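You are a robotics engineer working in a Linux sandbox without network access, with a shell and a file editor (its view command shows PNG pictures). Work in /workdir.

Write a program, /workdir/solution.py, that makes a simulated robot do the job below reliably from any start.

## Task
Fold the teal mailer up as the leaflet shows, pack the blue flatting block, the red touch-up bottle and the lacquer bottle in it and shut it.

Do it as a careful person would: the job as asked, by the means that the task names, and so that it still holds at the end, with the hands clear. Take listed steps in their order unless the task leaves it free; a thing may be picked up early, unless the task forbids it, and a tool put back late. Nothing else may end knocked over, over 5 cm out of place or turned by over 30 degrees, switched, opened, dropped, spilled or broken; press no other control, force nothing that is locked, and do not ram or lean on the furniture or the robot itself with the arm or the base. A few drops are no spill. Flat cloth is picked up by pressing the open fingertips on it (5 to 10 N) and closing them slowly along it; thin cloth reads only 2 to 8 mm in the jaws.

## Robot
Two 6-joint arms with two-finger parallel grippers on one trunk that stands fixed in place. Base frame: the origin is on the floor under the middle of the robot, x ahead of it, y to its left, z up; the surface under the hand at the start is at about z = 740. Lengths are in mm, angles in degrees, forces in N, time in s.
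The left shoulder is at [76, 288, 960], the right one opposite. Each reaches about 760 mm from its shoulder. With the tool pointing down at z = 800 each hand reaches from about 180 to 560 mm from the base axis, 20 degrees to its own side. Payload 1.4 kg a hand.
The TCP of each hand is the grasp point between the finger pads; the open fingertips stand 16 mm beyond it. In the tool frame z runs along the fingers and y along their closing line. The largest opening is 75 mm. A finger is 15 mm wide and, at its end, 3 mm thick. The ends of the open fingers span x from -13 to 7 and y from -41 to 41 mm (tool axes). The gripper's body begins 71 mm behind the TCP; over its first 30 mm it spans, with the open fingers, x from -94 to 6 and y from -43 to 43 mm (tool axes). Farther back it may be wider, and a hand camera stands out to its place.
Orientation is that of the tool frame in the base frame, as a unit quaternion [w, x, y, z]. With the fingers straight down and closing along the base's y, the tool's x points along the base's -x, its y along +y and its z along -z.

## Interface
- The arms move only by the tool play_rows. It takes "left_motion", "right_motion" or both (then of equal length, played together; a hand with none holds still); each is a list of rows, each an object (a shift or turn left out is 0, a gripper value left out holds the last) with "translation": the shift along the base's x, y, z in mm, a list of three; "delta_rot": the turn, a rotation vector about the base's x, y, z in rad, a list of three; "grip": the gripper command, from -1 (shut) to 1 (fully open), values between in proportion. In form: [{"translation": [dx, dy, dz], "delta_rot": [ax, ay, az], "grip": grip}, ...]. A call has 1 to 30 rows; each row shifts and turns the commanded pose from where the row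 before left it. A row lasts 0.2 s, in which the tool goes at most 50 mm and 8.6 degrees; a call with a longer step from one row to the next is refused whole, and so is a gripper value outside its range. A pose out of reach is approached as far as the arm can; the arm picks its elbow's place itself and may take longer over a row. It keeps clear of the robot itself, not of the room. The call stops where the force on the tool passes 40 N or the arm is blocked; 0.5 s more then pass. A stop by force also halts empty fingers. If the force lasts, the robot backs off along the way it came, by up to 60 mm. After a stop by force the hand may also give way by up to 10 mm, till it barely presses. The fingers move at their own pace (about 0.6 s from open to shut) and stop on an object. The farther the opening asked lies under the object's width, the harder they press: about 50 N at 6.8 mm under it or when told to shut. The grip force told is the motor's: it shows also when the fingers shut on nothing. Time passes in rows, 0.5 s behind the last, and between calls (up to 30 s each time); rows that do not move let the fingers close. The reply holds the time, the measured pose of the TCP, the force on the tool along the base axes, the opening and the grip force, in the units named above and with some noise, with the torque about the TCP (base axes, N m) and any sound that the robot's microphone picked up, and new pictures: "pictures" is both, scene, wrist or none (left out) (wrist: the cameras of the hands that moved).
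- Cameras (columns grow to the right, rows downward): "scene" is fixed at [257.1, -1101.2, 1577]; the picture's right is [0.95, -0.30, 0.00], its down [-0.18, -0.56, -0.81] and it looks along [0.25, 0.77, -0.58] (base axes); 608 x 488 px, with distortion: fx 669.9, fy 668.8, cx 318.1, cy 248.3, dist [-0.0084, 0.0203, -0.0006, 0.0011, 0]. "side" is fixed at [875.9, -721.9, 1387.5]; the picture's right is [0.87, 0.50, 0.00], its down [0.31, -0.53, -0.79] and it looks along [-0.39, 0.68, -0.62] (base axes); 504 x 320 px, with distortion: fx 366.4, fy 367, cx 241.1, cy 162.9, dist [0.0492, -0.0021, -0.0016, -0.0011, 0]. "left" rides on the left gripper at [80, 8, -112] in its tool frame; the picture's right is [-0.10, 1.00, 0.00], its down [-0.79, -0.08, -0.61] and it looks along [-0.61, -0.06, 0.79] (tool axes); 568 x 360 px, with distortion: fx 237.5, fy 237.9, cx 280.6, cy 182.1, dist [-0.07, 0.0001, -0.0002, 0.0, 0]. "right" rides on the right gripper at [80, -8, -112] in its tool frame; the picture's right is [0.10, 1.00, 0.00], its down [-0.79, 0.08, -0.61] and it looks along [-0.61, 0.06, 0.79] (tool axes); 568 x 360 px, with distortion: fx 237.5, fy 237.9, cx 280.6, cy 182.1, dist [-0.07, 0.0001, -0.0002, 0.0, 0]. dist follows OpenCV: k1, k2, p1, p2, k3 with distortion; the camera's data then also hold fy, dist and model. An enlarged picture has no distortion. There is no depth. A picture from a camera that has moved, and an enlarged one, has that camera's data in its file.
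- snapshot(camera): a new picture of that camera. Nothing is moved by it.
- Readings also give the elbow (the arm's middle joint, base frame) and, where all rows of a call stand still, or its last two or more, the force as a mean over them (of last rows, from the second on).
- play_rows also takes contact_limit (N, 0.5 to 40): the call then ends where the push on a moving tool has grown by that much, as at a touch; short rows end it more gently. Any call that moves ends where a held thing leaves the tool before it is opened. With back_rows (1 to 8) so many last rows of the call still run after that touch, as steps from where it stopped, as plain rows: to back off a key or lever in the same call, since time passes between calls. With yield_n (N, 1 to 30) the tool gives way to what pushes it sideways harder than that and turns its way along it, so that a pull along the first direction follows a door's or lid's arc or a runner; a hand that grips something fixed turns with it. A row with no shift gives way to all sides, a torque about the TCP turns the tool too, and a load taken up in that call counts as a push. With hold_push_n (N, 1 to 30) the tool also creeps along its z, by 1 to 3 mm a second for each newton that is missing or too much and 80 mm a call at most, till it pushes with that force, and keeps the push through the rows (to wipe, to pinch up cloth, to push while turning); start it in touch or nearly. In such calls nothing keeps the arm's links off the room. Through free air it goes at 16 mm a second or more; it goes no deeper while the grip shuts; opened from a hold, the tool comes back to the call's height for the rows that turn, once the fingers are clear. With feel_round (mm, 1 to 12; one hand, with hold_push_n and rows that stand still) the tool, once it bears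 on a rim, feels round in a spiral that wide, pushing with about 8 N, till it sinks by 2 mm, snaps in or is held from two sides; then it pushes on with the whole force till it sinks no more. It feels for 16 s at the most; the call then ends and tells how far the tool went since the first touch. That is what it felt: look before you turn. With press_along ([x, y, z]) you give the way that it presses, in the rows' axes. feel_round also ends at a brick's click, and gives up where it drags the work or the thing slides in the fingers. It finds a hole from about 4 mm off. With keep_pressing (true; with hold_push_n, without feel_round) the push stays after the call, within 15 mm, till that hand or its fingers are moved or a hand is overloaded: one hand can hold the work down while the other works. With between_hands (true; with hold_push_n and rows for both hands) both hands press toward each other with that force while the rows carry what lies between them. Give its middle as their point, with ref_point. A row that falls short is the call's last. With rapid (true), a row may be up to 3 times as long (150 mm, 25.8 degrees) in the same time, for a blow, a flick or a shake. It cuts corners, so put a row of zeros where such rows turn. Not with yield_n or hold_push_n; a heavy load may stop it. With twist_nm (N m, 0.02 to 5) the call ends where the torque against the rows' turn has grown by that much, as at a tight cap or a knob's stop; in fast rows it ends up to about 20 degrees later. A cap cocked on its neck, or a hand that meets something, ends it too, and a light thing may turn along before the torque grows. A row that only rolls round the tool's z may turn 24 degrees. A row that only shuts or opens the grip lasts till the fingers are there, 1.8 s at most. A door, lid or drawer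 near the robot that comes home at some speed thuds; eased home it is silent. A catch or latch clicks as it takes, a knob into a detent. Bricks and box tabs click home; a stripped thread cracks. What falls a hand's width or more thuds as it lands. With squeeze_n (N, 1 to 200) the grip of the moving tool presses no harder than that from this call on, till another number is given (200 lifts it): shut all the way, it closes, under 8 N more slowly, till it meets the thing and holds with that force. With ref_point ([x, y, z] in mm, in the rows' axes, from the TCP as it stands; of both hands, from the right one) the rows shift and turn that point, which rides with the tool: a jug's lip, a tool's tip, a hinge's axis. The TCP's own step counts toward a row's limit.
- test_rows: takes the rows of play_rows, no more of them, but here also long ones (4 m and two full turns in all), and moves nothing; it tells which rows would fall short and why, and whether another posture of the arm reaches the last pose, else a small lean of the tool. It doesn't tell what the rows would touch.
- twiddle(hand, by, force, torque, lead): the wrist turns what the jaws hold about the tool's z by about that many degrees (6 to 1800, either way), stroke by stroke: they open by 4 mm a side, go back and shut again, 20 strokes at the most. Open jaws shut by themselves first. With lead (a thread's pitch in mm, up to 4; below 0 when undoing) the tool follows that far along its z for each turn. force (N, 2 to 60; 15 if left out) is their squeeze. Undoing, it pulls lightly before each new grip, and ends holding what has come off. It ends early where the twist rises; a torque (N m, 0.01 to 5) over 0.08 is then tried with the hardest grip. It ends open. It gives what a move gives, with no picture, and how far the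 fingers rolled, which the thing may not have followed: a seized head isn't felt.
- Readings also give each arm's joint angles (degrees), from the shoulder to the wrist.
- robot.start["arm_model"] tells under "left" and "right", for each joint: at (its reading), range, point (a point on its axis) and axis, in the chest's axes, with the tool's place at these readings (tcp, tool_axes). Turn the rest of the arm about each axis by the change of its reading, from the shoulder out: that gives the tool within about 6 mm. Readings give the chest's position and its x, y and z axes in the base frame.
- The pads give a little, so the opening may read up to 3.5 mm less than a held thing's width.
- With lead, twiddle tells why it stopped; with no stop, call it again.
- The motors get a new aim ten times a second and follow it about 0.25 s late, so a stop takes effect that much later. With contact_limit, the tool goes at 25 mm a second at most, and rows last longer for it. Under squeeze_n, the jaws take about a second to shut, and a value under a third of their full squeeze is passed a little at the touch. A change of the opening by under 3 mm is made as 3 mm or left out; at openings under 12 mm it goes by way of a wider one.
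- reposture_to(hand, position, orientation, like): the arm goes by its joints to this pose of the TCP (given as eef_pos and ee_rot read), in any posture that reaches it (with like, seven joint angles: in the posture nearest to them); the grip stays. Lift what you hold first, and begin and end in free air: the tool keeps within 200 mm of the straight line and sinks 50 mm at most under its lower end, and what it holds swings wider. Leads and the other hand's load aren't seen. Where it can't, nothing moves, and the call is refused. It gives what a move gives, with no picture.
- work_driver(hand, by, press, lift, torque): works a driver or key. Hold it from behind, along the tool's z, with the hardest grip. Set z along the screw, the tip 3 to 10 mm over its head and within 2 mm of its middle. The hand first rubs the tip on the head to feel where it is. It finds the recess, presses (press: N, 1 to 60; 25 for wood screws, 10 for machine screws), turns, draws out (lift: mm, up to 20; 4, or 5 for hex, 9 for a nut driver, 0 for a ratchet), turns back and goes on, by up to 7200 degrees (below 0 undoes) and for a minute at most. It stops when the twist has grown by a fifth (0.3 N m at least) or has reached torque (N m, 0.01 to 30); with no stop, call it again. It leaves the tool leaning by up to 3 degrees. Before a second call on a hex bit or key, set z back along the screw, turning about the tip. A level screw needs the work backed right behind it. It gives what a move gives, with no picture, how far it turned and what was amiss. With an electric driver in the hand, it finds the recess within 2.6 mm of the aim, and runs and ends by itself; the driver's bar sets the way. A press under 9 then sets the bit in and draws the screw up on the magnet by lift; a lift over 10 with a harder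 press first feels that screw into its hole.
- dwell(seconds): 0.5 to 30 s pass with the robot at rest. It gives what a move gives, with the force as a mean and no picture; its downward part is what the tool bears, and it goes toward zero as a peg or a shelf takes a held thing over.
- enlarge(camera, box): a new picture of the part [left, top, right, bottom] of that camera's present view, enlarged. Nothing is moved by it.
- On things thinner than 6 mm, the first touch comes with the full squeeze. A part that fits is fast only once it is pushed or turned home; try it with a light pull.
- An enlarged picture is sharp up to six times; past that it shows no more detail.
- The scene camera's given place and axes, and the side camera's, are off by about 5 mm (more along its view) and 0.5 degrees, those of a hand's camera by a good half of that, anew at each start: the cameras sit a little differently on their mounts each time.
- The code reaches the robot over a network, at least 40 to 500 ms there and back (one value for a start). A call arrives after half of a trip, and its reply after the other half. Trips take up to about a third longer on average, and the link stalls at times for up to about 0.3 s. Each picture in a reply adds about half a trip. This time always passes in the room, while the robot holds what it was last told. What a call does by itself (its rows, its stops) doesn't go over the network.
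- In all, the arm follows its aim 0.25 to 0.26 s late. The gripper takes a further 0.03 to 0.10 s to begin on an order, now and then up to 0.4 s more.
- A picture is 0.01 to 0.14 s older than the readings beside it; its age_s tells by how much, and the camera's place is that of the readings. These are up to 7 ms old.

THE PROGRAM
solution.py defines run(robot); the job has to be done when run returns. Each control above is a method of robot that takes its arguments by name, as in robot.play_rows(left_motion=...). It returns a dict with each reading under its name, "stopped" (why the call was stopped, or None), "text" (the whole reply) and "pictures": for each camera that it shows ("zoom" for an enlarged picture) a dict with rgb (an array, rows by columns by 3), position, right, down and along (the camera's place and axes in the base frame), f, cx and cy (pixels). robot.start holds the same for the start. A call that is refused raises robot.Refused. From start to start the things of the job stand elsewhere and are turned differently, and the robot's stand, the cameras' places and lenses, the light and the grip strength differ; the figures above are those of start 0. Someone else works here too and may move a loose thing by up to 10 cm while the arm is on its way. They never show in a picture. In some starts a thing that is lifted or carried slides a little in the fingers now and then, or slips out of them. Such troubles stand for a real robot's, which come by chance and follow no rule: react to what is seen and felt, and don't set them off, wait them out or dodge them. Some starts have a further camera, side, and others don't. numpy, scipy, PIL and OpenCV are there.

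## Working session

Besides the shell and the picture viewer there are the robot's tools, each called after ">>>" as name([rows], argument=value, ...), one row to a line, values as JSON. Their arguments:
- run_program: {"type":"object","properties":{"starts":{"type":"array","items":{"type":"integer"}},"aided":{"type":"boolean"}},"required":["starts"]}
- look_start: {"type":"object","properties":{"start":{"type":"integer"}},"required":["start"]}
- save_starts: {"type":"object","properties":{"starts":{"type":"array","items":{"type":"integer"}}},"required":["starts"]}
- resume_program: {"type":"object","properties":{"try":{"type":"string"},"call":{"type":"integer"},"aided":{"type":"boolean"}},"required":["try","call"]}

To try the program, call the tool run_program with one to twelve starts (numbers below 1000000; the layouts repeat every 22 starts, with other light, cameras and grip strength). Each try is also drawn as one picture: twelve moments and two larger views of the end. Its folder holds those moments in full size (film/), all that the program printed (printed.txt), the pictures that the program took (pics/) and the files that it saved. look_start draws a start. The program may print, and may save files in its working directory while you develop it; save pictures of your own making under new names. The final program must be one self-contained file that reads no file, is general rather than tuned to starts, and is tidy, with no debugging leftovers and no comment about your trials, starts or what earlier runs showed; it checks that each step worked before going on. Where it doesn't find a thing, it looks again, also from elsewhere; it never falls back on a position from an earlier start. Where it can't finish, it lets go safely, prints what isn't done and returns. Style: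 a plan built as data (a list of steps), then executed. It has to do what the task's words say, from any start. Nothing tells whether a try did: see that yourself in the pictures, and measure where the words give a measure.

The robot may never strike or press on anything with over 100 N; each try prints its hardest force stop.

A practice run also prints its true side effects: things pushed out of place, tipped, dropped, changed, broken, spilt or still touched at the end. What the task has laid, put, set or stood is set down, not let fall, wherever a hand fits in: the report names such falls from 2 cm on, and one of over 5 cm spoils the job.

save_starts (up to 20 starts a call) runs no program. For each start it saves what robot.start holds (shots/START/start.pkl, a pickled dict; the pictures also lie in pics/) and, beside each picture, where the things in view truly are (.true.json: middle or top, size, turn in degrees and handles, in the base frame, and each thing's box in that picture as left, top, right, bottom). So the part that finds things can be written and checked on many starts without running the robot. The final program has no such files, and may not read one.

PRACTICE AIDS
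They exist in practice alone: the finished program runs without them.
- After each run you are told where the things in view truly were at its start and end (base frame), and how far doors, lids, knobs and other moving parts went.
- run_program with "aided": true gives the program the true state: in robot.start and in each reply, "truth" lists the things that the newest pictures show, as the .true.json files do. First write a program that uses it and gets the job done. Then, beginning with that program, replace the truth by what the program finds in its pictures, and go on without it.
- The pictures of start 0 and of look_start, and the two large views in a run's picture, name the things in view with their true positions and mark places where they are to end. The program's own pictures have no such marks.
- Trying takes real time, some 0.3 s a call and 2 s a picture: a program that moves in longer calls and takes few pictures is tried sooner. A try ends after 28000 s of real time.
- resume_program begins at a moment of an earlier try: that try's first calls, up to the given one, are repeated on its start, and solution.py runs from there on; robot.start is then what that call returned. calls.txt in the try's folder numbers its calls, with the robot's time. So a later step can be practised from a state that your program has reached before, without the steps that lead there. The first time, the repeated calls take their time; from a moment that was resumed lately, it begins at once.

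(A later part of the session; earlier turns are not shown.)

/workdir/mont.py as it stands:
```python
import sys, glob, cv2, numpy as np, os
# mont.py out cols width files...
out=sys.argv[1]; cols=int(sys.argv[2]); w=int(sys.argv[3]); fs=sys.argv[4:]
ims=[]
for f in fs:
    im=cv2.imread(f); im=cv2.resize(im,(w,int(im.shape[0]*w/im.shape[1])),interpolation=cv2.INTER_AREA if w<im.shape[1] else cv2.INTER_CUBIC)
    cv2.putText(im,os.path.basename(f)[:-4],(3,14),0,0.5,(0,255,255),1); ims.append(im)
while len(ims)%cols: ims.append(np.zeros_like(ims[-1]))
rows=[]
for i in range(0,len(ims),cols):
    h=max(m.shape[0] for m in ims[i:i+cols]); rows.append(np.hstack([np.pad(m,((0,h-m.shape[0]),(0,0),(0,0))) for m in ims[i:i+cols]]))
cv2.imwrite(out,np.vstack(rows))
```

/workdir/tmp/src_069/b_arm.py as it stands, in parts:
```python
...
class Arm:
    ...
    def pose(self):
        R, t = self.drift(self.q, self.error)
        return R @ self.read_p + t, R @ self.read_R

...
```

>>> run_program(starts=[9,17,0,14,18,5,7,12], aided=true)

```text
start 9: the program ran to its end; ended at 1044 s after 632 calls; force stops 0; side effects: none; picture: runs/071_start9/film.png
truly, at the start (base frame, mm): teal mailer middle [473.0, -108.0, 741.0], turned -73.0 degrees; blue flatting block middle [366.0, -353.0, 750.0], turned -141.0 degrees; teal mailer inside top [476.0, -107.0, 743.0], turned -73.0 degrees; red touch-up bottle middle [492.0, 197.0, 760.0], turned 111.0 degrees; lacquer bottle middle [525.0, 266.0, 760.0], turned 168.0 degrees; teal mailer front wall middle [395.0, -131.0, 741.0], turned to 0.0 degrees (shut 90.0, open 0.0); teal mailer left front ear middle [366.0, -31.0, 741.0], turned to -0.0 degrees (shut 90.0, open 0.0); teal mailer right front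 ear middle [426.0, -230.0, 741.0], turned to -0.0 degrees (shut 90.0, open 0.0); teal mailer left outer wall middle [439.0, 6.0, 741.0], turned to -0.0 degrees (shut 90.0, open 0.0); teal mailer right outer wall middle [506.0, -221.0, 741.0], turned to -0.0 degrees (shut 90.0, open 0.0); teal mailer left wall top middle [428.0, 40.0, 741.0], turned to -0.0 degrees (shut 90.0, open 0.0); teal mailer left inner wall middle [418.0, 74.0, 741.0], turned to -0.0 degrees (shut 90.0, open 0.0); teal mailer right wall top middle [517.0, -256.0, 741.0], turned to -0.0 degrees (shut 90.0, open 0.0); teal mailer back wall middle [551.0, -84.0, 741.0], turned to -0.0 degrees (shut 90.0, open 0.0); teal mailer left back ear middle [519.0, 15.0, 741.0], turned to 0.0 degrees (shut 90.0, open 0.0); teal mailer right inner wall middle [527.0, -289.0, 741.0], turned to -0.0 degrees (shut 90.0, open 0.0)
truly, at the end (base frame, mm): teal mailer middle [409.0, -18.0, 741.0], turned -93.0 degrees; blue flatting block middle [406.0, -49.0, 753.0], turned 178.0 degrees; teal mailer inside top [413.0, -18.0, 743.0], turned -93.0 degrees; red touch-up bottle middle [432.0, 15.0, 763.0], turned 121.0 degrees; lacquer bottle middle [396.0, 8.0, 763.0], turned 149.0 degrees; teal mailer right wall top middle [404.0, -101.0, 806.0], turned to 93.1 degrees (shut 90.0, open 0.0); teal mailer right front ear middle [376.0, -99.0, 773.0], turned to 89.4 degrees (shut 90.0, open 0.0); teal mailer right outer wall middle [404.0, -104.0, 774.0], turned to 89.6 degrees (shut 90.0, open 0.0); teal mailer left wall top middle [414.0, 65.0, 806.0], turned to 93.2 degrees (shut 90.0, open 0.0); teal mailer right inner wall middle [404.0, -97.0, 774.0], turned to 86.2 degrees (shut 90.0, open 0.0); teal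 mailer right lid wing middle [407.0, -91.0, 781.0], turned to 92.6 degrees (shut 90.0, open 0.0); teal mailer left front ear middle [386.0, 66.0, 773.0], turned to 89.4 degrees (shut 90.0, open 0.0); teal mailer right back ear middle [431.0, -102.0, 772.0], turned to 89.4 degrees (shut 90.0, open 0.0); teal mailer left outer wall middle [414.0, 68.0, 774.0], turned to 89.6 degrees (shut 90.0, open 0.0); teal mailer left inner wall middle [414.0, 61.0, 774.0], turned to 86.2 degrees (shut 90.0, open 0.0); teal mailer left lid wing middle [416.0, 56.0, 781.0], turned to 90.0 degrees (shut 90.0, open 0.0)
truly, parts that move: teal mailer front wall turns from 90 (shut) to 0 (open) degrees: 0 at the start, -15.2 to 139.8 on the way, 89.2 at the end; teal mailer left front ear turns from 90 (shut) to 0 (open) degrees: -0 at the start, -9.8 to 150.5 on the way, 89.4 at the end; teal mailer right front ear turns from 90 (shut) to 0 (open) degrees: -0 at the start, -9.8 to 145.6 on the way, 89.4 at the end; teal mailer left outer wall turns from 90 (shut) to 0 (open) degrees: -0 at the start, -0.4 to 90.4 on the way, 89.6 at the end; teal mailer right outer wall turns from 90 (shut) to 0 (open) degrees: -0 at the start, -1.2 to 90.5 on the way, 89.6 at the end; teal mailer left wall top turns from 90 (shut) to 0 (open) degrees: -0 at the start, -0.4 to 99.5 on the way, 93.2 at the end; teal mailer left inner wall turns from 90 (shut) to 0 (open) degrees: -0 at the start, -0.1 to 107.5 on the way, 86.2 at the end; teal mailer right wall top turns from 90 (shut) to 0 (open) degrees: -0 at the start, -0.6 to 97.9 on the way, 93.1 at the end

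start 17: the program ran to its end; ended at 1309 s after 748 calls; force stops 0; side effects: none; picture: runs/071_start17/film.png
truly, at the start (base frame, mm): teal mailer middle [546.0, 104.0, 741.0], turned 108.0 degrees; blue flatting block middle [310.0, -202.0, 750.0], turned -135.0 degrees; teal mailer inside top [542.0, 102.0, 743.0], turned 108.0 degrees; red touch-up bottle middle [277.0, 453.0, 760.0], turned -65.0 degrees; lacquer bottle middle [477.0, 384.0, 760.0], turned -81.0 degrees; teal mailer tuck flap middle [320.0, 31.0, 741.0], turned to -0.0 degrees (shut 90.0, open 0.0); teal mailer lid middle [392.0, 54.0, 741.0], turned to -0.0 degrees (shut 90.0, open 0.0); teal mailer left lid wing middle [423.0, -39.0, 741.0], turned to 0.0 degrees (shut 90.0, open 0.0); teal mailer right lid wing middle [363.0, 148.0, 741.0], turned to 0.0 degrees (shut 90.0, open 0.0); teal mailer right inner wall middle [488.0, 284.0, 741.0], turned to -0.0 degrees (shut 90.0, open 0.0); teal mailer back wall middle [468.0, 79.0, 741.0], turned to -0.0 degrees (shut 90.0, open 0.0); teal mailer right back ear middle [438.0, 178.0, 741.0], turned to 0.0 degrees (shut 90.0, open 0.0); teal mailer right wall top middle [499.0, 251.0, 741.0], turned to -0.0 degrees (shut 90.0, open 0.0); teal mailer left back ear middle [502.0, -20.0, 741.0], turned to 0.0 degrees (shut 90.0, open 0.0); teal mailer right outer wall middle [510.0, 216.0, 741.0], turned to -0.0 degrees (shut 90.0, open 0.0); teal mailer left outer wall middle [582.0, -9.0, 741.0], turned to -0.0 degrees (shut 90.0, open 0.0)
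truly, at the end (base frame, mm): teal mailer middle [343.0, -11.0, 741.0], turned -87.0 degrees; blue flatting block middle [350.0, -43.0, 753.0], turned -175.0 degrees; teal mailer inside top [347.0, -10.0, 743.0], turned -87.0 degrees; lacquer bottle middle [327.0, 13.0, 763.0], turned -88.0 degrees; teal mailer right wall top middle [348.0, -93.0, 806.0], turned to 93.2 degrees (shut 90.0, open 0.0); teal mailer right front ear middle [320.0, -95.0, 773.0], turned to 89.4 degrees (shut 90.0, open 0.0); teal mailer right outer wall middle [348.0, -96.0, 774.0], turned to 89.6 degrees (shut 90.0, open 0.0); teal mailer right lid wing middle [347.0, -83.0, 789.0], turned to 94.7 degrees (shut 90.0, open 0.0); teal mailer right inner wall middle [348.0, -89.0, 774.0], turned to 86.1 degrees (shut 90.0, open 0.0); teal mailer left wall top middle [338.0, 72.0, 806.0], turned to 92.9 degrees (shut 90.0, open 0.0); teal mailer right back ear middle [376.0, -91.0, 772.0], turned to 89.4 degrees (shut 90.0, open 0.0); teal mailer left outer wall middle [338.0, 75.0, 774.0], turned to 89.6 degrees (shut 90.0, open 0.0); teal mailer left front ear middle [310.0, 70.0, 773.0], turned to 89.4 degrees (shut 90.0, open 0.0); teal mailer left lid wing middle [339.0, 63.0, 789.0], turned to 92.4 degrees (shut 90.0, open 0.0); teal mailer left inner wall middle [339.0, 68.0, 775.0], turned to 86.4 degrees (shut 90.0, open 0.0); teal mailer left back ear middle [366.0, 74.0, 772.0], turned to 89.4 degrees (shut 90.0, open 0.0)
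truly, parts that move: teal mailer tuck flap turns from 90 (shut) to 0 (open) degrees: -0 at the start, -0 to 121.9 on the way, 95.3 at the end; teal mailer lid turns from 90 (shut) to 0 (open) degrees: -0 at the start, -4.1 to 86.7 on the way, 83.3 at the end; teal mailer left lid wing turns from 90 (shut) to 0 (open) degrees: 0 at the start, 0 to 155.4 on the way, 92.4 at the end; teal mailer right lid wing turns from 90 (shut) to 0 (open) degrees: 0 at the start, 0 to 161.1 on the way, 94.7 at the end; teal mailer right inner wall turns from 90 (shut) to 0 (open) degrees: -0 at the start, -0.2 to 107.8 on the way, 86.1 at the end; teal mailer back wall turns from 90 (shut) to 0 (open) degrees: -0 at the start, -0.4 to 148 on the way, 90 at the end; teal mailer right back ear turns from 90 (shut) to 0 (open) degrees: 0 at the start, -27.8 to 156.6 on the way, 89.4 at the end; teal mailer right wall top turns from 90 (shut) to 0 (open) degrees: -0 at the start, -0.6 to 99.4 on the way, 93.2 at the end
Could not fold the front and back walls up: the front stands at 108 degrees
Could not fold the front and back walls up: the front stands at 109 degrees
Could not fold the left wing in: the left wing stands at 86 degrees

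start 0: the program ran to its end; ended at 1054 s after 538 calls; force stops 0; side effects: none; picture: runs/071_start0/film.png
truly, at the start (base frame, mm): teal mailer middle [500.0, -141.0, 741.0], turned -15.0 degrees; blue flatting block middle [496.0, -311.0, 750.0], turned -150.0 degrees; teal mailer inside top [501.0, -137.0, 743.0], turned -15.0 degrees; red touch-up bottle middle [708.0, 124.0, 760.0], turned 0.0 degrees; lacquer bottle middle [380.0, 35.0, 760.0], turned -9.0 degrees; teal mailer left front ear middle [379.0, -191.0, 741.0], turned to -0.0 degrees (shut 90.0, open 0.0); teal mailer left wall top middle [351.0, -101.0, 741.0], turned to -0.0 degrees (shut 90.0, open 0.0); teal mailer left outer wall middle [386.0, -110.0, 741.0], turned to -0.0 degrees (shut 90.0, open 0.0); teal mailer left inner wall middle [318.0, -92.0, 741.0], turned to -0.0 degrees (shut 90.0, open 0.0); teal mailer left lid wing middle [447.0, 40.0, 741.0], turned to 0.0 degrees (shut 90.0, open 0.0); teal mailer front wall middle [479.0, -219.0, 741.0], turned to 0.0 degrees (shut 90.0, open 0.0); teal mailer left back ear middle [421.0, -37.0, 741.0], turned to 0.0 degrees (shut 90.0, open 0.0); teal mailer lid middle [542.0, 15.0, 741.0], turned to -0.0 degrees (shut 90.0, open 0.0); teal mailer tuck flap middle [562.0, 88.0, 741.0], turned to -0.0 degrees (shut 90.0, open 0.0); teal mailer back wall middle [522.0, -62.0, 741.0], turned to -0.0 degrees (shut 90.0, open 0.0); teal mailer right front ear middle [580.0, -245.0, 741.0], turned to -0.0 degrees (shut 90.0, open 0.0)
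truly, at the end (base frame, mm): teal mailer middle [429.0, 4.0, 741.0], turned -105.0 degrees; blue flatting block middle [596.0, -342.0, 750.0], turned 175.0 degrees; teal mailer inside top [433.0, 3.0, 743.0], turned -105.0 degrees; red touch-up bottle middle [590.0, 426.0, 760.0], turned 29.0 degrees; lacquer bottle middle [394.0, 431.0, 760.0], turned 56.0 degrees; teal mailer right lid wing middle [452.0, -103.0, 853.0], turned to 0.2 degrees (shut 90.0, open 0.0); teal mailer left wall top middle [461.0, 127.0, 794.0], turned to 57.8 degrees (shut 90.0, open 0.0); teal mailer left inner wall middle [454.0, 101.0, 815.0], turned to 39.7 degrees (shut 90.0, open 0.0); teal mailer right wall top middle [408.0, -76.0, 807.0], turned to 90.4 degrees (shut 90.0, open 0.0); teal mailer left front ear middle [422.0, 92.0, 773.0], turned to 86.7 degrees (shut 90.0, open 0.0); teal mailer left lid wing middle [501.0, 87.0, 853.0], turned to 0.7 degrees (shut 90.0, open 0.0); teal mailer left outer wall middle [456.0, 108.0, 766.0], turned to 49.2 degrees (shut 90.0, open 0.0); teal mailer right outer wall middle [407.0, -79.0, 774.0], turned to 89.6 degrees (shut 90.0, open 0.0); teal mailer right front ear middle [381.0, -69.0, 773.0], turned to 89.4 degrees (shut 90.0, open 0.0); teal mailer right inner wall middle [409.0, -72.0, 775.0], turned to 89.0 degrees (shut 90.0, open 0.0); teal mailer right back ear middle [435.0, -83.0, 773.0], turned to 89.4 degrees (shut 90.0, open 0.0)
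truly, parts that move: teal mailer left front ear turns from 90 (shut) to 0 (open) degrees: -0 at the start, -21.2 to 145.2 on the way, 86.7 at the end; teal mailer left wall top turns from 90 (shut) to 0 (open) degrees: -0 at the start, -0.5 to 98.9 on the way, 57.8 at the end; teal mailer left outer wall turns from 90 (shut) to 0 (open) degrees: -0 at the start, -0.5 to 90.3 on the way, 49.2 at the end; teal mailer left inner wall turns from 90 (shut) to 0 (open) degrees: -0 at the start, -0.1 to 69.4 on the way, 39.7 at the end; teal mailer left lid wing turns from 90 (shut) to 0 (open) degrees: 0 at the start, 0 to 1.3 on the way, 0.7 at the end; teal mailer front wall turns from 90 (shut) to 0 (open) degrees: 0 at the start, -14.6 to 144.1 on the way, 88.6 at the end; teal mailer left back ear turns from 90 (shut) to 0 (open) degrees: 0 at the start, -22.3 to 160 on the way, 89.4 at the end; teal mailer lid turns from 90 (shut) to 0 (open) degrees: -0 at the start, -0.1 to 16.7 on the way, 2.2 at the end
Could not fold the left side wall up and lock it: the left wall's tab would not click into the floor
Could not fold the left side wall up and lock it: the right hand missed the front wall
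Could not fold the left side wall up and lock it: the right hand missed the front wall

start 14: the program ran to its end; ended at 1343 s after 766 calls; force stops 0; side effects: none; picture: runs/071_start14/film.png
truly, at the start (base frame, mm): teal mailer middle [458.0, 70.0, 741.0], turned -79.0 degrees; blue flatting block middle [618.0, -130.0, 750.0], turned 114.0 degrees; teal mailer inside top [462.0, 71.0, 743.0], turned -79.0 degrees; red touch-up bottle middle [536.0, 385.0, 760.0], turned 116.0 degrees; lacquer bottle middle [636.0, 336.0, 760.0], turned 73.0 degrees; teal mailer right front ear middle [399.0, -47.0, 741.0], turned to -0.0 degrees (shut 90.0, open 0.0); teal mailer left front ear middle [360.0, 158.0, 741.0], turned to -0.0 degrees (shut 90.0, open 0.0); teal mailer left inner wall middle [422.0, 256.0, 741.0], turned to -0.0 degrees (shut 90.0, open 0.0); teal mailer front wall middle [378.0, 55.0, 741.0], turned to 0.0 degrees (shut 90.0, open 0.0); teal mailer left wall top middle [429.0, 222.0, 741.0], turned to -0.0 degrees (shut 90.0, open 0.0); teal mailer right outer wall middle [480.0, -46.0, 741.0], turned to -0.0 degrees (shut 90.0, open 0.0); teal mailer right wall top middle [487.0, -81.0, 741.0], turned to -0.0 degrees (shut 90.0, open 0.0); teal mailer right inner wall middle [493.0, -115.0, 741.0], turned to -0.0 degrees (shut 90.0, open 0.0); teal mailer left outer wall middle [435.0, 187.0, 741.0], turned to -0.0 degrees (shut 90.0, open 0.0); teal mailer right back ear middle [556.0, -17.0, 741.0], turned to 0.0 degrees (shut 90.0, open 0.0); teal mailer left back ear middle [517.0, 187.0, 741.0], turned to 0.0 degrees (shut 90.0, open 0.0)
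truly, at the end (base frame, mm): teal mailer middle [355.0, -22.0, 741.0], turned -96.0 degrees; blue flatting block middle [352.0, -52.0, 753.0], turned -5.0 degrees; teal mailer inside top [359.0, -23.0, 743.0], turned -96.0 degrees; red touch-up bottle middle [386.0, 11.0, 763.0], turned 78.0 degrees; lacquer bottle middle [351.0, 8.0, 763.0], turned 58.0 degrees; teal mailer right wall top middle [346.0, -105.0, 806.0], turned to 92.2 degrees (shut 90.0, open 0.0); teal mailer right outer wall middle [346.0, -108.0, 774.0], turned to 89.6 degrees (shut 90.0, open 0.0); teal mailer right front ear middle [319.0, -101.0, 773.0], turned to 89.4 degrees (shut 90.0, open 0.0); teal mailer right inner wall middle [347.0, -101.0, 775.0], turned to 87.2 degrees (shut 90.0, open 0.0); teal mailer right lid wing middle [349.0, -95.0, 781.0], turned to 94.9 degrees (shut 90.0, open 0.0); teal mailer right back ear middle [373.0, -107.0, 772.0], turned to 89.4 degrees (shut 90.0, open 0.0); teal mailer left wall top middle [364.0, 60.0, 807.0], turned to 89.4 degrees (shut 90.0, open 0.0); teal mailer left front ear middle [336.0, 63.0, 773.0], turned to 89.4 degrees (shut 90.0, open 0.0); teal mailer left outer wall middle [364.0, 63.0, 774.0], turned to 89.6 degrees (shut 90.0, open 0.0); teal mailer lid middle [356.0, -22.0, 805.0], turned to 90.9 degrees (shut 90.0, open 0.0); teal mailer left inner wall middle [364.0, 56.0, 775.0], turned to 89.9 degrees (shut 90.0, open 0.0)
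truly, parts that move: teal mailer right front ear turns from 90 (shut) to 0 (open) degrees: -0 at the start, -13.9 to 144.3 on the way, 89.4 at the end; teal mailer left front ear turns from 90 (shut) to 0 (open) degrees: -0 at the start, -13.9 to 150.9 on the way, 89.4 at the end; teal mailer left inner wall turns from 90 (shut) to 0 (open) degrees: -0 at the start, -0 to 110.8 on the way, 89.9 at the end; teal mailer front wall turns from 90 (shut) to 0 (open) degrees: 0 at the start, -14.2 to 141.6 on the way, 89.2 at the end; teal mailer left wall top turns from 90 (shut) to 0 (open) degrees: -0 at the start, -0.4 to 99.5 on the way, 89.4 at the end; teal mailer right outer wall turns from 90 (shut) to 0 (open) degrees: -0 at the start, -1.6 to 90.5 on the way, 89.6 at the end; teal mailer right wall top turns from 90 (shut) to 0 (open) degrees: -0 at the start, -0.1 to 94.4 on the way, 92.2 at the end; teal mailer right inner wall turns from 90 (shut) to 0 (open) degrees: -0 at the start, -0 to 107.3 on the way, 87.2 at the end
Could not shut the lid: the lid stands at 17 degrees
Could not shut the lid: the lid stands at 17 degrees

start 18: the program ran to its end; ended at 476 s after 338 calls; force stops 0; side effects: none; picture: runs/071_start18/film.png
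truly, at the start (base frame, mm): teal mailer middle [379.0, -161.0, 741.0], turned 139.0 degrees; blue flatting block middle [389.0, -446.0, 750.0], turned 158.0 degrees; teal mailer inside top [376.0, -164.0, 743.0], turned 139.0 degrees; red touch-up bottle middle [518.0, 69.0, 760.0], turned -77.0 degrees; lacquer bottle middle [452.0, 140.0, 760.0], turned 104.0 degrees; teal mailer back wall middle [326.0, -223.0, 741.0], turned to -0.0 degrees (shut 90.0, open 0.0); teal mailer lid middle [274.0, -283.0, 741.0], turned to -0.0 degrees (shut 90.0, open 0.0); teal mailer left lid wing middle [349.0, -347.0, 741.0], turned to 0.0 degrees (shut 90.0, open 0.0); teal mailer left back ear middle [406.0, -289.0, 741.0], turned to 0.0 degrees (shut 90.0, open 0.0); teal mailer right lid wing middle [200.0, -219.0, 741.0], turned to 0.0 degrees (shut 90.0, open 0.0); teal mailer right back ear middle [248.0, -154.0, 741.0], turned to 0.0 degrees (shut 90.0, open 0.0); teal mailer tuck flap middle [224.0, -341.0, 741.0], turned to -0.0 degrees (shut 90.0, open 0.0); teal mailer left outer wall middle [469.0, -238.0, 741.0], turned to -0.0 degrees (shut 90.0, open 0.0); teal mailer right outer wall middle [289.0, -84.0, 741.0], turned to -0.0 degrees (shut 90.0, open 0.0); teal mailer left wall top middle [496.0, -261.0, 741.0], turned to -0.0 degrees (shut 90.0, open 0.0); teal mailer right wall top middle [262.0, -60.0, 741.0], turned to -0.0 degrees (shut 90.0, open 0.0)
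truly, at the end (base frame, mm): teal mailer middle [308.0, 9.0, 742.0], turned -85.0 degrees; blue flatting block middle [389.0, -446.0, 750.0], turned 158.0 degrees; teal mailer inside top [312.0, 9.0, 743.0], turned -85.0 degrees; red touch-up bottle middle [569.0, 432.0, 760.0], turned -36.0 degrees; lacquer bottle middle [449.0, 433.0, 760.0], turned 145.0 degrees; teal mailer left inner wall middle [291.0, 198.0, 742.0], turned to 0.0 degrees (shut 90.0, open 0.0); teal mailer right inner wall middle [325.0, -179.0, 742.0], turned to -0.0 degrees (shut 90.0, open 0.0); teal mailer left wall top middle [294.0, 163.0, 742.0], turned to -0.0 degrees (shut 90.0, open 0.0); teal mailer right wall top middle [322.0, -145.0, 742.0], turned to 0.0 degrees (shut 90.0, open 0.0); teal mailer left outer wall middle [297.0, 127.0, 742.0], turned to 0.0 degrees (shut 90.0, open 0.0); teal mailer left back ear middle [378.0, 120.0, 742.0], turned to 0.1 degrees (shut 90.0, open 0.0); teal mailer right outer wall middle [319.0, -109.0, 742.0], turned to -0.0 degrees (shut 90.0, open 0.0); teal mailer left front ear middle [219.0, 105.0, 742.0], turned to 0.3 degrees (shut 90.0, open 0.0); teal mailer right front ear middle [238.0, -102.0, 742.0], turned to 0.1 degrees (shut 90.0, open 0.0); teal mailer left lid wing middle [459.0, 122.0, 742.0], turned to 0.1 degrees (shut 90.0, open 0.0); teal mailer right back ear middle [397.0, -87.0, 742.0], turned to 0.1 degrees (shut 90.0, open 0.0)
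truly, parts that move: teal mailer back wall turns from 90 (shut) to 0 (open) degrees: -0 at the start, -0 to -0 on the way, 0 at the end; teal mailer lid turns from 90 (shut) to 0 (open) degrees: -0 at the start, -0 to -0 on the way, -0 at the end; teal mailer left lid wing turns from 90 (shut) to 0 (open) degrees: 0 at the start, 0 to 0.1 on the way, 0.1 at the end; teal mailer left back ear turns from 90 (shut) to 0 (open) degrees: 0 at the start, 0 to 0.1 on the way, 0.1 at the end; teal mailer right lid wing turns from 90 (shut) to 0 (open) degrees: 0 at the start, 0 to 0.1 on the way, 0.1 at the end; teal mailer right back ear turns from 90 (shut) to 0 (open) degrees: 0 at the start, 0 to 0.1 on the way, 0.1 at the end; teal mailer tuck flap turns from 90 (shut) to 0 (open) degrees: -0 at the start, -0 to -0 on the way, 0 at the end; teal mailer left outer wall turns from 90 (shut) to 0 (open) degrees: -0 at the start, -0 to 0.3 on the way, 0 at the end
Could not crease the front and back walls: the right hand missed the side wall
Could not crease the front and back walls: the right hand missed the side wall
Could not crease the front and back walls: the right hand missed the side wall

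start 5: the program ran to its end; ended at 1221 s after 622 calls; force stops 4, the hardest at 42 N; side effects: none; picture: runs/071_start5/film.png
truly, at the start (base frame, mm): teal mailer middle [481.0, 27.0, 741.0], turned -48.0 degrees; blue flatting block middle [435.0, -362.0, 750.0], turned 55.0 degrees; teal mailer inside top [484.0, 30.0, 743.0], turned -48.0 degrees; red touch-up bottle middle [398.0, 280.0, 760.0], turned -3.0 degrees; lacquer bottle middle [496.0, 310.0, 760.0], turned -118.0 degrees; teal mailer front wall middle [421.0, -27.0, 741.0], turned to 0.0 degrees (shut 90.0, open 0.0); teal mailer left front ear middle [352.0, 51.0, 741.0], turned to -0.0 degrees (shut 90.0, open 0.0); teal mailer right front ear middle [491.0, -103.0, 741.0], turned to -0.0 degrees (shut 90.0, open 0.0); teal mailer left outer wall middle [402.0, 116.0, 741.0], turned to -0.0 degrees (shut 90.0, open 0.0); teal mailer left wall top middle [378.0, 142.0, 741.0], turned to -0.0 degrees (shut 90.0, open 0.0); teal mailer right outer wall middle [560.0, -61.0, 741.0], turned to -0.0 degrees (shut 90.0, open 0.0); teal mailer left inner wall middle [354.0, 168.0, 741.0], turned to -0.0 degrees (shut 90.0, open 0.0); teal mailer right wall top middle [584.0, -87.0, 741.0], turned to -0.0 degrees (shut 90.0, open 0.0); teal mailer back wall middle [542.0, 82.0, 741.0], turned to -0.0 degrees (shut 90.0, open 0.0); teal mailer left back ear middle [471.0, 158.0, 741.0], turned to 0.0 degrees (shut 90.0, open 0.0); teal mailer right inner wall middle [607.0, -113.0, 741.0], turned to -0.0 degrees (shut 90.0, open 0.0)
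truly, at the end (base frame, mm): teal mailer middle [458.0, -75.0, 741.0], turned -107.0 degrees; blue flatting block middle [572.0, -344.0, 750.0], turned -5.0 degrees; teal mailer inside top [462.0, -76.0, 743.0], turned -107.0 degrees; red touch-up bottle middle [482.0, 516.0, 760.0], turned 29.0 degrees; lacquer bottle middle [513.0, 414.0, 760.0], turned -105.0 degrees; teal mailer right inner wall middle [406.0, -249.0, 768.0], turned to 2.5 degrees (shut 90.0, open 0.0); teal mailer right wall top middle [414.0, -222.0, 748.0], turned to 28.8 degrees (shut 90.0, open 0.0); teal mailer right lid wing middle [498.0, -189.0, 851.0], turned to 1.3 degrees (shut 90.0, open 0.0); teal mailer right front ear middle [394.0, -147.0, 778.0], turned to 76.6 degrees (shut 90.0, open 0.0); teal mailer right outer wall middle [424.0, -188.0, 744.0], turned to 4.2 degrees (shut 90.0, open 0.0); teal mailer right back ear middle [466.0, -168.0, 776.0], turned to 77.1 degrees (shut 90.0, open 0.0); teal mailer tuck flap middle [541.0, -99.0, 926.0], turned to 0.6 degrees (shut 90.0, open 0.0); teal mailer left inner wall middle [512.0, 107.0, 742.0], turned to 0.3 degrees (shut 90.0, open 0.0); teal mailer front wall middle [400.0, -57.0, 772.0], turned to 69.7 degrees (shut 90.0, open 0.0); teal mailer left front ear middle [443.0, 15.0, 778.0], turned to 92.3 degrees (shut 90.0, open 0.0); teal mailer lid middle [527.0, -95.0, 852.0], turned to 0.5 degrees (shut 90.0, open 0.0)
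truly, parts that move: teal mailer front wall turns from 90 (shut) to 0 (open) degrees: 0 at the start, -11.9 to 145 on the way, 69.7 at the end; teal mailer left front ear turns from 90 (shut) to 0 (open) degrees: -0 at the start, -23.7 to 154.7 on the way, 92.3 at the end; teal mailer right front ear turns from 90 (shut) to 0 (open) degrees: -0 at the start, -23.7 to 129.2 on the way, 76.6 at the end; teal mailer left outer wall turns from 90 (shut) to 0 (open) degrees: -0 at the start, -0.6 to 6.7 on the way, 0.1 at the end; teal mailer left wall top turns from 90 (shut) to 0 (open) degrees: -0 at the start, -0.4 to 0.4 on the way, 0.4 at the end; teal mailer right outer wall turns from 90 (shut) to 0 (open) degrees: -0 at the start, -2.1 to 10.4 on the way, 4.2 at the end; teal mailer left inner wall turns from 90 (shut) to 0 (open) degrees: -0 at the start, -0 to 0.4 on the way, 0.3 at the end; teal mailer right wall top turns from 90 (shut) to 0 (open) degrees: -0 at the start, -0.9 to 29.5 on the way, 28.8 at the end
Could not fold the front and back walls up: the back stands at 52 degrees
Could not fold the right side wall up and lock it: the right wall's tab would not click into the floor
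Could not fold the right side wall up and lock it: the right wall's tab would not click into the floor
Could not fold the right side wall up and lock it: the left hand missed the front wall

start 7: the program ran to its end; ended at 1294 s after 654 calls; force stops 0; side effects: none; picture: runs/071_start7/film.png
truly, at the start (base frame, mm): teal mailer middle [404.0, -195.0, 741.0], turned -90.0 degrees; blue flatting block middle [529.0, -388.0, 750.0], turned -24.0 degrees; teal mailer inside top [408.0, -195.0, 743.0], turned -90.0 degrees; red touch-up bottle middle [616.0, 90.0, 760.0], turned 159.0 degrees; lacquer bottle middle [436.0, 181.0, 760.0], turned 8.0 degrees; teal mailer front wall middle [322.0, -195.0, 741.0], turned to 0.0 degrees (shut 90.0, open 0.0); teal mailer right front ear middle [323.0, -299.0, 741.0], turned to -0.0 degrees (shut 90.0, open 0.0); teal mailer right outer wall middle [403.0, -314.0, 741.0], turned to -0.0 degrees (shut 90.0, open 0.0); teal mailer left front ear middle [324.0, -91.0, 741.0], turned to -0.0 degrees (shut 90.0, open 0.0); teal mailer left inner wall middle [405.0, -6.0, 741.0], turned to -0.0 degrees (shut 90.0, open 0.0); teal mailer right wall top middle [403.0, -350.0, 741.0], turned to -0.0 degrees (shut 90.0, open 0.0); teal mailer left wall top middle [404.0, -41.0, 741.0], turned to -0.0 degrees (shut 90.0, open 0.0); teal mailer left outer wall middle [404.0, -77.0, 741.0], turned to -0.0 degrees (shut 90.0, open 0.0); teal mailer right inner wall middle [402.0, -385.0, 741.0], turned to -0.0 degrees (shut 90.0, open 0.0); teal mailer back wall middle [485.0, -196.0, 741.0], turned to -0.0 degrees (shut 90.0, open 0.0); teal mailer right back ear middle [483.0, -300.0, 741.0], turned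 to 0.0 degrees (shut 90.0, open 0.0)
truly, at the end (base frame, mm): teal mailer middle [385.0, -9.0, 741.0], turned -94.0 degrees; blue flatting block middle [377.0, -43.0, 753.0], turned -6.0 degrees; teal mailer inside top [389.0, -9.0, 743.0], turned -94.0 degrees; red touch-up bottle middle [407.0, 26.0, 763.0], turned 158.0 degrees; teal mailer right wall top middle [379.0, -91.0, 807.0], turned to 89.7 degrees (shut 90.0, open 0.0); teal mailer left wall top middle [391.0, 74.0, 806.0], turned to 93.2 degrees (shut 90.0, open 0.0); teal mailer right front ear middle [351.0, -89.0, 773.0], turned to 89.4 degrees (shut 90.0, open 0.0); teal mailer right outer wall middle [378.0, -94.0, 774.0], turned to 89.6 degrees (shut 90.0, open 0.0); teal mailer left front ear middle [363.0, 76.0, 773.0], turned to 89.4 degrees (shut 90.0, open 0.0); teal mailer right inner wall middle [379.0, -87.0, 775.0], turned to 89.6 degrees (shut 90.0, open 0.0); teal mailer left outer wall middle [392.0, 77.0, 774.0], turned to 89.6 degrees (shut 90.0, open 0.0); teal mailer right lid wing middle [381.0, -82.0, 781.0], turned to 93.1 degrees (shut 90.0, open 0.0); teal mailer left inner wall middle [391.0, 70.0, 774.0], turned to 86.2 degrees (shut 90.0, open 0.0); teal mailer right back ear middle [406.0, -93.0, 772.0], turned to 89.4 degrees (shut 90.0, open 0.0); teal mailer left lid wing middle [393.0, 64.0, 781.0], turned to 94.1 degrees (shut 90.0, open 0.0); teal mailer left back ear middle [418.0, 72.0, 772.0], turned to 89.4 degrees (shut 90.0, open 0.0)
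truly, parts that move: teal mailer front wall turns from 90 (shut) to 0 (open) degrees: 0 at the start, -15.4 to 142 on the way, 89.2 at the end; teal mailer right front ear turns from 90 (shut) to 0 (open) degrees: -0 at the start, -14.7 to 145.8 on the way, 89.4 at the end; teal mailer right outer wall turns from 90 (shut) to 0 (open) degrees: -0 at the start, -2 to 90.4 on the way, 89.6 at the end; teal mailer left front ear turns from 90 (shut) to 0 (open) degrees: -0 at the start, -14.7 to 141 on the way, 89.4 at the end; teal mailer left inner wall turns from 90 (shut) to 0 (open) degrees: -0 at the start, -0 to 111.1 on the way, 86.2 at the end; teal mailer right wall top turns from 90 (shut) to 0 (open) degrees: -0 at the start, -0.8 to 98.8 on the way, 89.7 at the end; teal mailer left wall top turns from 90 (shut) to 0 (open) degrees: -0 at the start, -0.4 to 99.3 on the way, 93.2 at the end; teal mailer left outer wall turns from 90 (shut) to 0 (open) degrees: -0 at the start, -0.2 to 90.4 on the way, 89.6 at the end
Could not fold the right wing in: the right wing stands at 86 degrees

start 12: the program ran to its end; ended at 1203 s after 715 calls; force stops 0; side effects: none; picture: runs/071_start12/film.png
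truly, at the start (base frame, mm): teal mailer middle [462.0, -78.0, 741.0], turned 50.0 degrees; blue flatting block middle [377.0, -349.0, 750.0], turned -22.0 degrees; teal mailer inside top [459.0, -76.0, 743.0], turned 50.0 degrees; red touch-up bottle middle [548.0, 189.0, 760.0], turned 120.0 degrees; lacquer bottle middle [368.0, 246.0, 760.0], turned 55.0 degrees; teal mailer tuck flap middle [281.0, 76.0, 741.0], turned to -0.0 degrees (shut 90.0, open 0.0); teal mailer lid middle [339.0, 26.0, 741.0], turned to -0.0 degrees (shut 90.0, open 0.0); teal mailer right lid wing middle [403.0, 101.0, 741.0], turned to 0.0 degrees (shut 90.0, open 0.0); teal mailer left back ear middle [334.0, -105.0, 741.0], turned to 0.0 degrees (shut 90.0, open 0.0); teal mailer left lid wing middle [276.0, -49.0, 741.0], turned to 0.0 degrees (shut 90.0, open 0.0); teal mailer left outer wall middle [385.0, -168.0, 741.0], turned to -0.0 degrees (shut 90.0, open 0.0); teal mailer left wall top middle [362.0, -196.0, 741.0], turned to -0.0 degrees (shut 90.0, open 0.0); teal mailer left inner wall middle [339.0, -222.0, 741.0], turned to -0.0 degrees (shut 90.0, open 0.0); teal mailer back wall middle [400.0, -25.0, 741.0], turned to -0.0 degrees (shut 90.0, open 0.0); teal mailer right back ear middle [469.0, 53.0, 741.0], turned to 0.0 degrees (shut 90.0, open 0.0); teal mailer left front ear middle [456.0, -209.0, 741.0], turned to -0.0 degrees (shut 90.0, open 0.0)
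truly, at the end (base frame, mm): teal mailer middle [386.0, -8.0, 741.0], turned -99.0 degrees; blue flatting block middle [381.0, -41.0, 753.0], turned -8.0 degrees; teal mailer inside top [390.0, -9.0, 743.0], turned -99.0 degrees; red touch-up bottle middle [410.0, 21.0, 763.0], turned 107.0 degrees; lacquer bottle middle [377.0, 16.0, 763.0], turned 58.0 degrees; teal mailer left wall top middle [399.0, 73.0, 806.0], turned to 93.5 degrees (shut 90.0, open 0.0); teal mailer right wall top middle [374.0, -90.0, 807.0], turned to 88.7 degrees (shut 90.0, open 0.0); teal mailer left front ear middle [371.0, 77.0, 773.0], turned to 89.4 degrees (shut 90.0, open 0.0); teal mailer right front ear middle [346.0, -86.0, 773.0], turned to 89.4 degrees (shut 90.0, open 0.0); teal mailer left outer wall middle [399.0, 77.0, 774.0], turned to 89.6 degrees (shut 90.0, open 0.0); teal mailer right outer wall middle [373.0, -93.0, 774.0], turned to 89.6 degrees (shut 90.0, open 0.0); teal mailer left inner wall middle [398.0, 70.0, 774.0], turned to 85.9 degrees (shut 90.0, open 0.0); teal mailer right inner wall middle [374.0, -86.0, 775.0], turned to 90.6 degrees (shut 90.0, open 0.0); teal mailer left lid wing middle [399.0, 63.0, 781.0], turned to 95.4 degrees (shut 90.0, open 0.0); teal mailer right lid wing middle [377.0, -81.0, 781.0], turned to 93.8 degrees (shut 90.0, open 0.0); teal mailer right back ear middle [400.0, -94.0, 772.0], turned to 89.4 degrees (shut 90.0, open 0.0)
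truly, parts that move: teal mailer tuck flap turns from 90 (shut) to 0 (open) degrees: -0 at the start, -0 to 122.4 on the way, 88.1 at the end; teal mailer lid turns from 90 (shut) to 0 (open) degrees: -0 at the start, -3.9 to 91.5 on the way, 91.5 at the end; teal mailer right lid wing turns from 90 (shut) to 0 (open) degrees: 0 at the start, 0 to 156.9 on the way, 93.8 at the end; teal mailer left back ear turns from 90 (shut) to 0 (open) degrees: 0 at the start, -22.8 to 155.8 on the way, 89.4 at the end; teal mailer left lid wing turns from 90 (shut) to 0 (open) degrees: 0 at the start, -0.7 to 160.4 on the way, 95.4 at the end; teal mailer left outer wall turns from 90 (shut) to 0 (open) degrees: -0 at the start, -0.4 to 90.4 on the way, 89.6 at the end; teal mailer left wall top turns from 90 (shut) to 0 (open) degrees: -0 at the start, -0.5 to 99.4 on the way, 93.5 at the end; teal mailer left inner wall turns from 90 (shut) to 0 (open) degrees: -0 at the start, -0 to 110.2 on the way, 85.9 at the end
Could not fold the right wing in: the right wing stands at 86 degrees
```

```bash
cd /workdir; cat > sh <<'E'
#!/bin/bash
# sh run pattern lines : tidy log excerpt
grep -A${3:-30} -m${M:-1} -e "$2" /workdir/runs/$1/log.txt | grep -v "! moved" | sed -E "s/ (LFE|LBE|LO|LT|LI|RFE|RBE|RO|RT|RI)=(8[5-9]|9[0-5])\b//g; s/740. +-?0. +-?0. //; s/\.0([], ])/\1/g; s/, 74[12]\]/]/; s/ t0//; s/; the commanded pose.*//" | cut -c1-${W:-240}
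E
chmod +x sh; for s in 9 7 12 14 17; do echo "--- $s"; ./sh 071_start$s "\-- back_up" 30 | grep -v "^--" | awk '/^lag/{l=$0;next} /^peek/{sub(/^peek [0-9]+ /,""); gsub(/ (back|front)=[0-9]+/,""); print l, $0; l=""; next} {print}' | head -17; done
```

```text
--- 9
[-11.5 51.3 26. ]
look 596 [0.58 0.64] [410.9 -7.6 -93.4] front=90 back=90 tuck=46 LW=90 RW=90 | true [411, -17] y-94 back=90 front=90 LW=90
lag [ 2. -0.9 1. ] 30.1 [411, -17] y-94 LW=90 tuck=47
lag [ 1. -3.8 -6. ] 47.0 [411, -17] y-94 LW=90 lid=6 tuck=57
lag [ 0.9 0.7 -7.8] 47.0 [411, -17] y-94 LW=90 lid=14 RW=93 tuck=84
lag [-0.5 10.3 5.5] 47.0 [411, -17] y-94 LW=90 lid=38 RW=93 tuck=101
lag [-0.1 6.9 6.4] 47.2 [411, -17] y-94 LW=90 lid=53 RW=93 tuck=106
lag [1.1 1.8 7.5] 47.2 [413, -16] y-94 LW=90 lid=64 RW=93 tuck=112
lag [ 0.5 -1.2 -1.2] 44.3 [413, -17] y-93 LW=90 lid=64 RW=93 tuck=114
lag [ 0.7 -7. -10.7] 41.0 [414, -17] y-93 LW=90 lid=60 RW=93 tuck=116
lag [ 3.2 -15. -9.7] 50.6 [414, -16] y-93 LW=90 lid=65 RW=93 tuck=106
lag [ 4.7 -12.6 -4.9] 61.8 [414, -16] y-93 LW=90 lid=76 RW=93 tuck=101
lag [ 3.3 -8. -2.3] 65.0 [410, -17] y-93 LW=90 lid=86 RW=93 tuck=94
look 630 [0.44 0.59 0.70] [409.9 -8.8 -92.3] front=90 back=90 lid=96 tuck=90 LW=90 RW=90 | true [409, -18] y-93 LW=90 lid=92 RW=93
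 [409, -18] y-93 LW=90 lid=92 RW=93
== end 19 call 632
--- 7
[-10.6 51.5 29.4]
look 616 [0.72 0.40] [389. -1.8 -93.7] front=90 back=90 lid=3 tuck=45 LW=95 RW=91 | true [390, -5] y-94 back=90 front=90 LW=94
lag [-0.1 1.3 -0.1] 33.0 [390, -5] y-94 LW=94 lid=3 tuck=46
lag [ 0.3 -1.3 -5.7] 47.1 [390, -5] y-94 LW=94 lid=6 tuck=60
lag [ 0.2 0.4 -4.7] 47.1 [390, -5] y-94 LW=94 lid=13 RW=93 tuck=88
lag [0.6 5.1 2.5] 47.1 [390, -5] y-94 LW=94 lid=31 RW=93 tuck=105
lag [ 3.1 -4.7 -2.6] 47.3 [390, -5] y-94 LW=94 lid=32 RW=93 tuck=120
lag [ 3.5 -5. -3. ] 45.3 [390, -5] y-94 LW=94 lid=45 RW=93 tuck=124
lag [ 3.4 -6.8 -6.7] 41.8 [390, -5] y-94 LW=94 lid=50 RW=93 tuck=127
# 635 stopped in row 4 (right hand): the held thing left the tool
lag [ 5.6 -10.1 -12.9] 41.6 [391, -3] y-95 LW=94 lid=54 RW=93 tuck=126
lag [ 3.1 -0.6 9.1] 51.7 [390, -4] y-95 LW=94 lid=86 RW=93 tuck=93
lag [-2.6 2.1 4.7] 61.2 [385, -8] y-94 LW=94 lid=89 RW=93 tuck=91
lag [-2.3 1.2 1.4] 64.2 [385, -8] y-94 LW=94 lid=92 tuck=88
look 652 [0.71 0.65 0.85] [384.8 -4.2 -93.3] front=90 back=90 lid=96 tuck=90 LW=90 RW=90 | true [385, -9] y-94 LW=94 lid=92 RW=93
--- 12
[-9.4 50.6 30.8]
look 679 [0.79 0.77] [390.8 -0.6 -97.8] front=90 back=90 lid=2 tuck=45 LW=96 RW=90 | true [388, -8] y-98 back=90 front=90 LW=95
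lag [-0.3 -1.4 0. ] 30.1 [388, -8] y-98 LW=95 lid=2 tuck=46
lag [ 2.5 -0.7 -2.4] 46.9 [388, -8] y-98 LW=95 lid=8 tuck=60
lag [ 1.8 0.4 -7.6] 46.9 [388, -8] y-98 LW=95 lid=14 RW=94 tuck=79
lag [1. 6.8 2.2] 46.9 [388, -8] y-98 LW=95 lid=34 RW=94 tuck=96
lag [ 3. -1.7 -0.6] 47.1 [388, -8] y-98 LW=95 lid=37 RW=94 tuck=113
lag [ 2.1 -3.2 -2. ] 44.9 [388, -8] y-98 LW=95 lid=49 RW=94 tuck=118
lag [ 2.9 -5.4 -6.8] 41.5 [388, -8] y-98 LW=95 lid=52 RW=94 tuck=122
# 696 stopped in row 4 (right hand): the held thing left the tool
lag [ 3.6 -5.2 -5.5] 40.8 [390, -7] y-98 LW=95 lid=64 RW=94 tuck=112
lag [ 1.3 -4.8 4.4] 51.2 [389, -7] y-98 LW=95 lid=80 RW=94 tuck=98
lag [-1.5 -3.4 1.7] 61.5 [386, -8] y-99 LW=95 lid=84 RW=94 tuck=95
lag [-0.3 -3. 0.6] 64.8 [386, -8] y-99 LW=95 lid=88 RW=94 tuck=91
look 713 [0.37 0.62 0.33] [392.1 -1.3 -98.1] front=90 back=90 lid=96 tuck=90 LW=90 RW=90 | true [386, -8] y-99 LW=95 lid=92 RW=94
 [386, -8] y-99 LW=95 lid=92 RW=94
== end 19 call 715
--- 14
[-9.4 51.3 30.2]
look 622 [0.69 0.57] [422.6 -21.9 -88.5] front=90 back=90 lid=-2 tuck=50 LW=87 RW=94 | true [428, -16] y-88 back=90 front=90 LW=89
lag [ 0. -1.9 4.7] 25.0 [427, -16] y-88 LW=89 tuck=49
lag [ 0.6 -4. -5.3] 46.9 [427, -16] y-88 LW=89 lid=6 tuck=59
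lag [ 0.8 0.2 -8.1] 46.9 [427, -16] y-88 LW=89 lid=13 RW=95 tuck=84
lag [0.5 6.1 2.8] 47.1 [428, -16] y-88 LW=89 lid=26 RW=95 tuck=110
lag [ 2. -9.3 -3.3] 47.1 [428, -16] y-88 LW=89 lid=25 RW=95 tuck=128
lag [ 4.9 -12.2 -9.4] 45.7 [427, -16] y-88 LW=89 lid=30 RW=95 tuck=133
# 637 stopped in row 4 (right hand): the held thing left the tool
lag [ 6.7 -16.2 -18.5] 41.8 [423, -15, 743] y-88 t1 LW=89 lid=30 RW=95 tuck=142
# 639 stopped in row 4 (right hand): the held thing left the tool
lag [ 9.3 -20.7 -23.1] 40.6 [419, -12, 743] y-88 t1 LW=89 lid=27 RW=95 tuck=142
--- 17
[-8.4 53.6 29.6]
look 710 [0.78 0.73] [376.8 -3.5 -91. ] front=90 back=90 lid=3 tuck=44 LW=91 RW=90 | true [372, -5] y-90 back=90 front=90 LW=92
lag [-0. 0.5 -2.6] 33.9 [372, -5] y-90 LW=92 lid=2 tuck=47
lag [ 0.7 -1.2 -5. ] 46.8 [372, -5] y-90 LW=92 lid=6 tuck=62
lag [ 0.7 0.3 -3.7] 46.8 [372, -5] y-90 LW=92 lid=12 RW=95 tuck=88
lag [ 0.6 1.7 -0.8] 47.1 [372, -5] y-90 LW=92 lid=28 RW=95 tuck=103
lag [ 2.3 -3.3 -2.7] 47.1 [372, -5] y-90 LW=92 lid=35 RW=95 tuck=116
lag [ 2.1 -2.7 -1.3] 46.5 [372, -5] y-90 LW=92 lid=49 RW=95 tuck=119
lag [ 2.8 -4.4 -6.4] 42.9 [371, -5] y-90 LW=92 lid=53 RW=95 tuck=122
# 729 stopped in row 4 (right hand): the held thing left the tool
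lag [ 3.7 -5.6 -7.6] 42.3 [373, -4] y-91 LW=92 lid=62 RW=95 tuck=114
lag [ 5.1 -11. 5. ] 50.7 [372, -3] y-91 LW=92 lid=80 RW=95 tuck=98
lag [ 1.6 -4.3 1.9] 60.9 [353, -6] y-90 LW=92 lid=82 RW=95 tuck=96
lag [ 1.9 -4.2 -2.3] 63.9 [351, -6] y-89 LW=92 lid=83 RW=95 tuck=95grep: warning: stray \ before -
grep: warning: stray \ before -
grep: warning: stray \ before -
grep: warning: stray \ before -
grep: warning: stray \ before -
```

```bash
cd /workdir; sed -i 's/-e "\$2"/-F -e "$2"/' sh; awk '$1>=623 && $1<=648' runs/071_start14/trace.txt | awk '{k=$0; sub(/^[0-9]+ [a-zA-Z_<>]+ /,"",k); if(k!=p) print; p=k}' | sed -E 's/ l tip.*\|//' | grep -v peek | cut -c1-120; ./sh 071_start14 "FAILED" 60 | grep -v "^--" | awk '/^lag/{l=$0;next} /^peek/{sub(/^peek [0-9]+ /,""); gsub(/ (back|front)=[0-9]+/,""); print l, $0; l=""; next} {print}' | head -20;  python mont.py m.jpg 3 560 runs/071_start14/v63[2468]_scene.jpg runs/071_start14/v64[02]_scene.jpg
```

```text
623 straddle r tip[-14 43 219] aim[-13 40 222] g25 F[ 0 -2 -2]
624 shift r tip[-12 39 214] aim[-11 37 217] g25 F[-1 3 2]
625 straddle r tip[-13 42 187] aim[-13 40 192] g25 F[-1 3 1]
627 straddle r tip[-13 33 182] aim[-13 28 180] g47 F[-1 4 2]
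629 straddle r tip[-13 15 160] aim[-12 11 152] g47 F[-1 2 5]
631 straddle r tip[-13 -5 127] aim[-11 -3 122] g47 F[-1 0 2]
633 straddle r tip[-15 0 114] aim[-11 -9 106] g47 F[0 0 3]
635 straddle r tip[-17 -3 105] aim[ -9 -22 88] g46 F[-1 1 3]
637 straddle r tip[-19 -2 105] aim[ -6 -35 72] g42 F[0 0 1]
638 trace r tip[-19 -2 105] aim[-19 -2 105] g42 F[0 0 1]
639 straddle r tip[-22 -2 104] aim[ -5 -42 62] g41 F[0 0 0]
640 trace r tip[-22 -2 104] aim[-22 -2 104] g41 F[0 0 0]
641 straddle r tip[-22 -14 86] aim[ -5 -49 59] g50 F[0 1 5]
643 straddle r tip[-22 -20 88] aim[ -2 -58 58] g61 F[0 1 9]
645 straddle r tip[-22 -21 88] aim[ -2 -60 54] g64 F[ 1 0 11]
647 shut_lid r tip[-21 -22 85] aim[ -2 -60 54] g64 F[ 1 -3 18]
648 call r tip[-21 -22 85] aim[ -2 -60 54] g65 F[ 1 -1 19]
FAILED 657 [check] Trouble('the lid stands at 17 degrees') 
look 669 [0.74 0.90 0.59] [377. -33.9 -96.3] front=90 back=90 lid=17 tuck=77 LW=89 RW=92 | true [383, -28] y-95 LW=89 lid=16 RW=95 tuck=76
[-10. 51.1 28.9]
look 675 [0.89 0.42] [376.7 -33.7 -96.2] front=90 back=90 lid=16 tuck=77 LW=89 RW=93 | true [382, -28] y-95 back=90 front=90 LW=89 lid=16
lag [ 0.5 0.2 -3.1] 68.0 [382, -28] y-95 LW=89 lid=16 RW=95 tuck=76
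lag [0.1 0.4 0.8] 46.9 [382, -28] y-95 LW=89 lid=16 tuck=76
lag [-0.9 -1.3 -1.3] 46.9 [382, -28] y-95 LW=89 lid=21 RW=95 tuck=91
lag [0.6 1.9 0.6] 46.9 [382, -28] y-95 LW=89 lid=23 RW=95 tuck=113
lag [ 2.8 -5.9 -4.7] 47.1 [382, -28] y-95 LW=89 lid=28 RW=95 tuck=125
lag [ 4.5 -7.7 -7.9] 45.2 [382, -28] y-95 LW=89 lid=36 RW=95 tuck=132
lag [ 5.1 -7.5 -11.5] 42.8 [382, -28] y-95 LW=89 lid=42 RW=95 tuck=133
# 693 stopped in row 4 (right hand): the held thing left the tool
lag [ 9.4 -19. -17.4] 42.0 [372, -22] y-97 t1 LW=89 lid=28 RW=95 tuck=138
lag [ 10.4 -14.8 -10.1] 49.8 [357, -21] y-97 LW=89 lid=18 RW=95 tuck=129
lag [ 9.7 -18.5 -15.4] 61.9 [357, -21] y-97 t1 LW=89 lid=16 RW=95 tuck=103
lag [ 10.6 -22.8 -20. ] 64.9 [357, -21, 745] y-97 t4 LW=89 lid=19 RW=95 tuck=99
look 710 [0.74 0.76 0.39] [351.3 -28.6 -97.2] front=90 back=90 lid=17 tuck=89 LW=89 RW=92 | true [356, -22] y-96 LW=89 lid=17 RW=95 tuck=70
 [356, -22] y-96 LW=89 lid=17 RW=95 tuck=70
FAILED 711 [check] Trouble('the lid stands at 17 degrees') 
look 723 [0.71 0.83 0.41] [351.1 -28.3 -97.2] front=90 back=90 lid=17 tuck=88 LW=88 RW=93 | true [356, -22] y-96 LW=89 lid=17 RW=95 tuck=70
```

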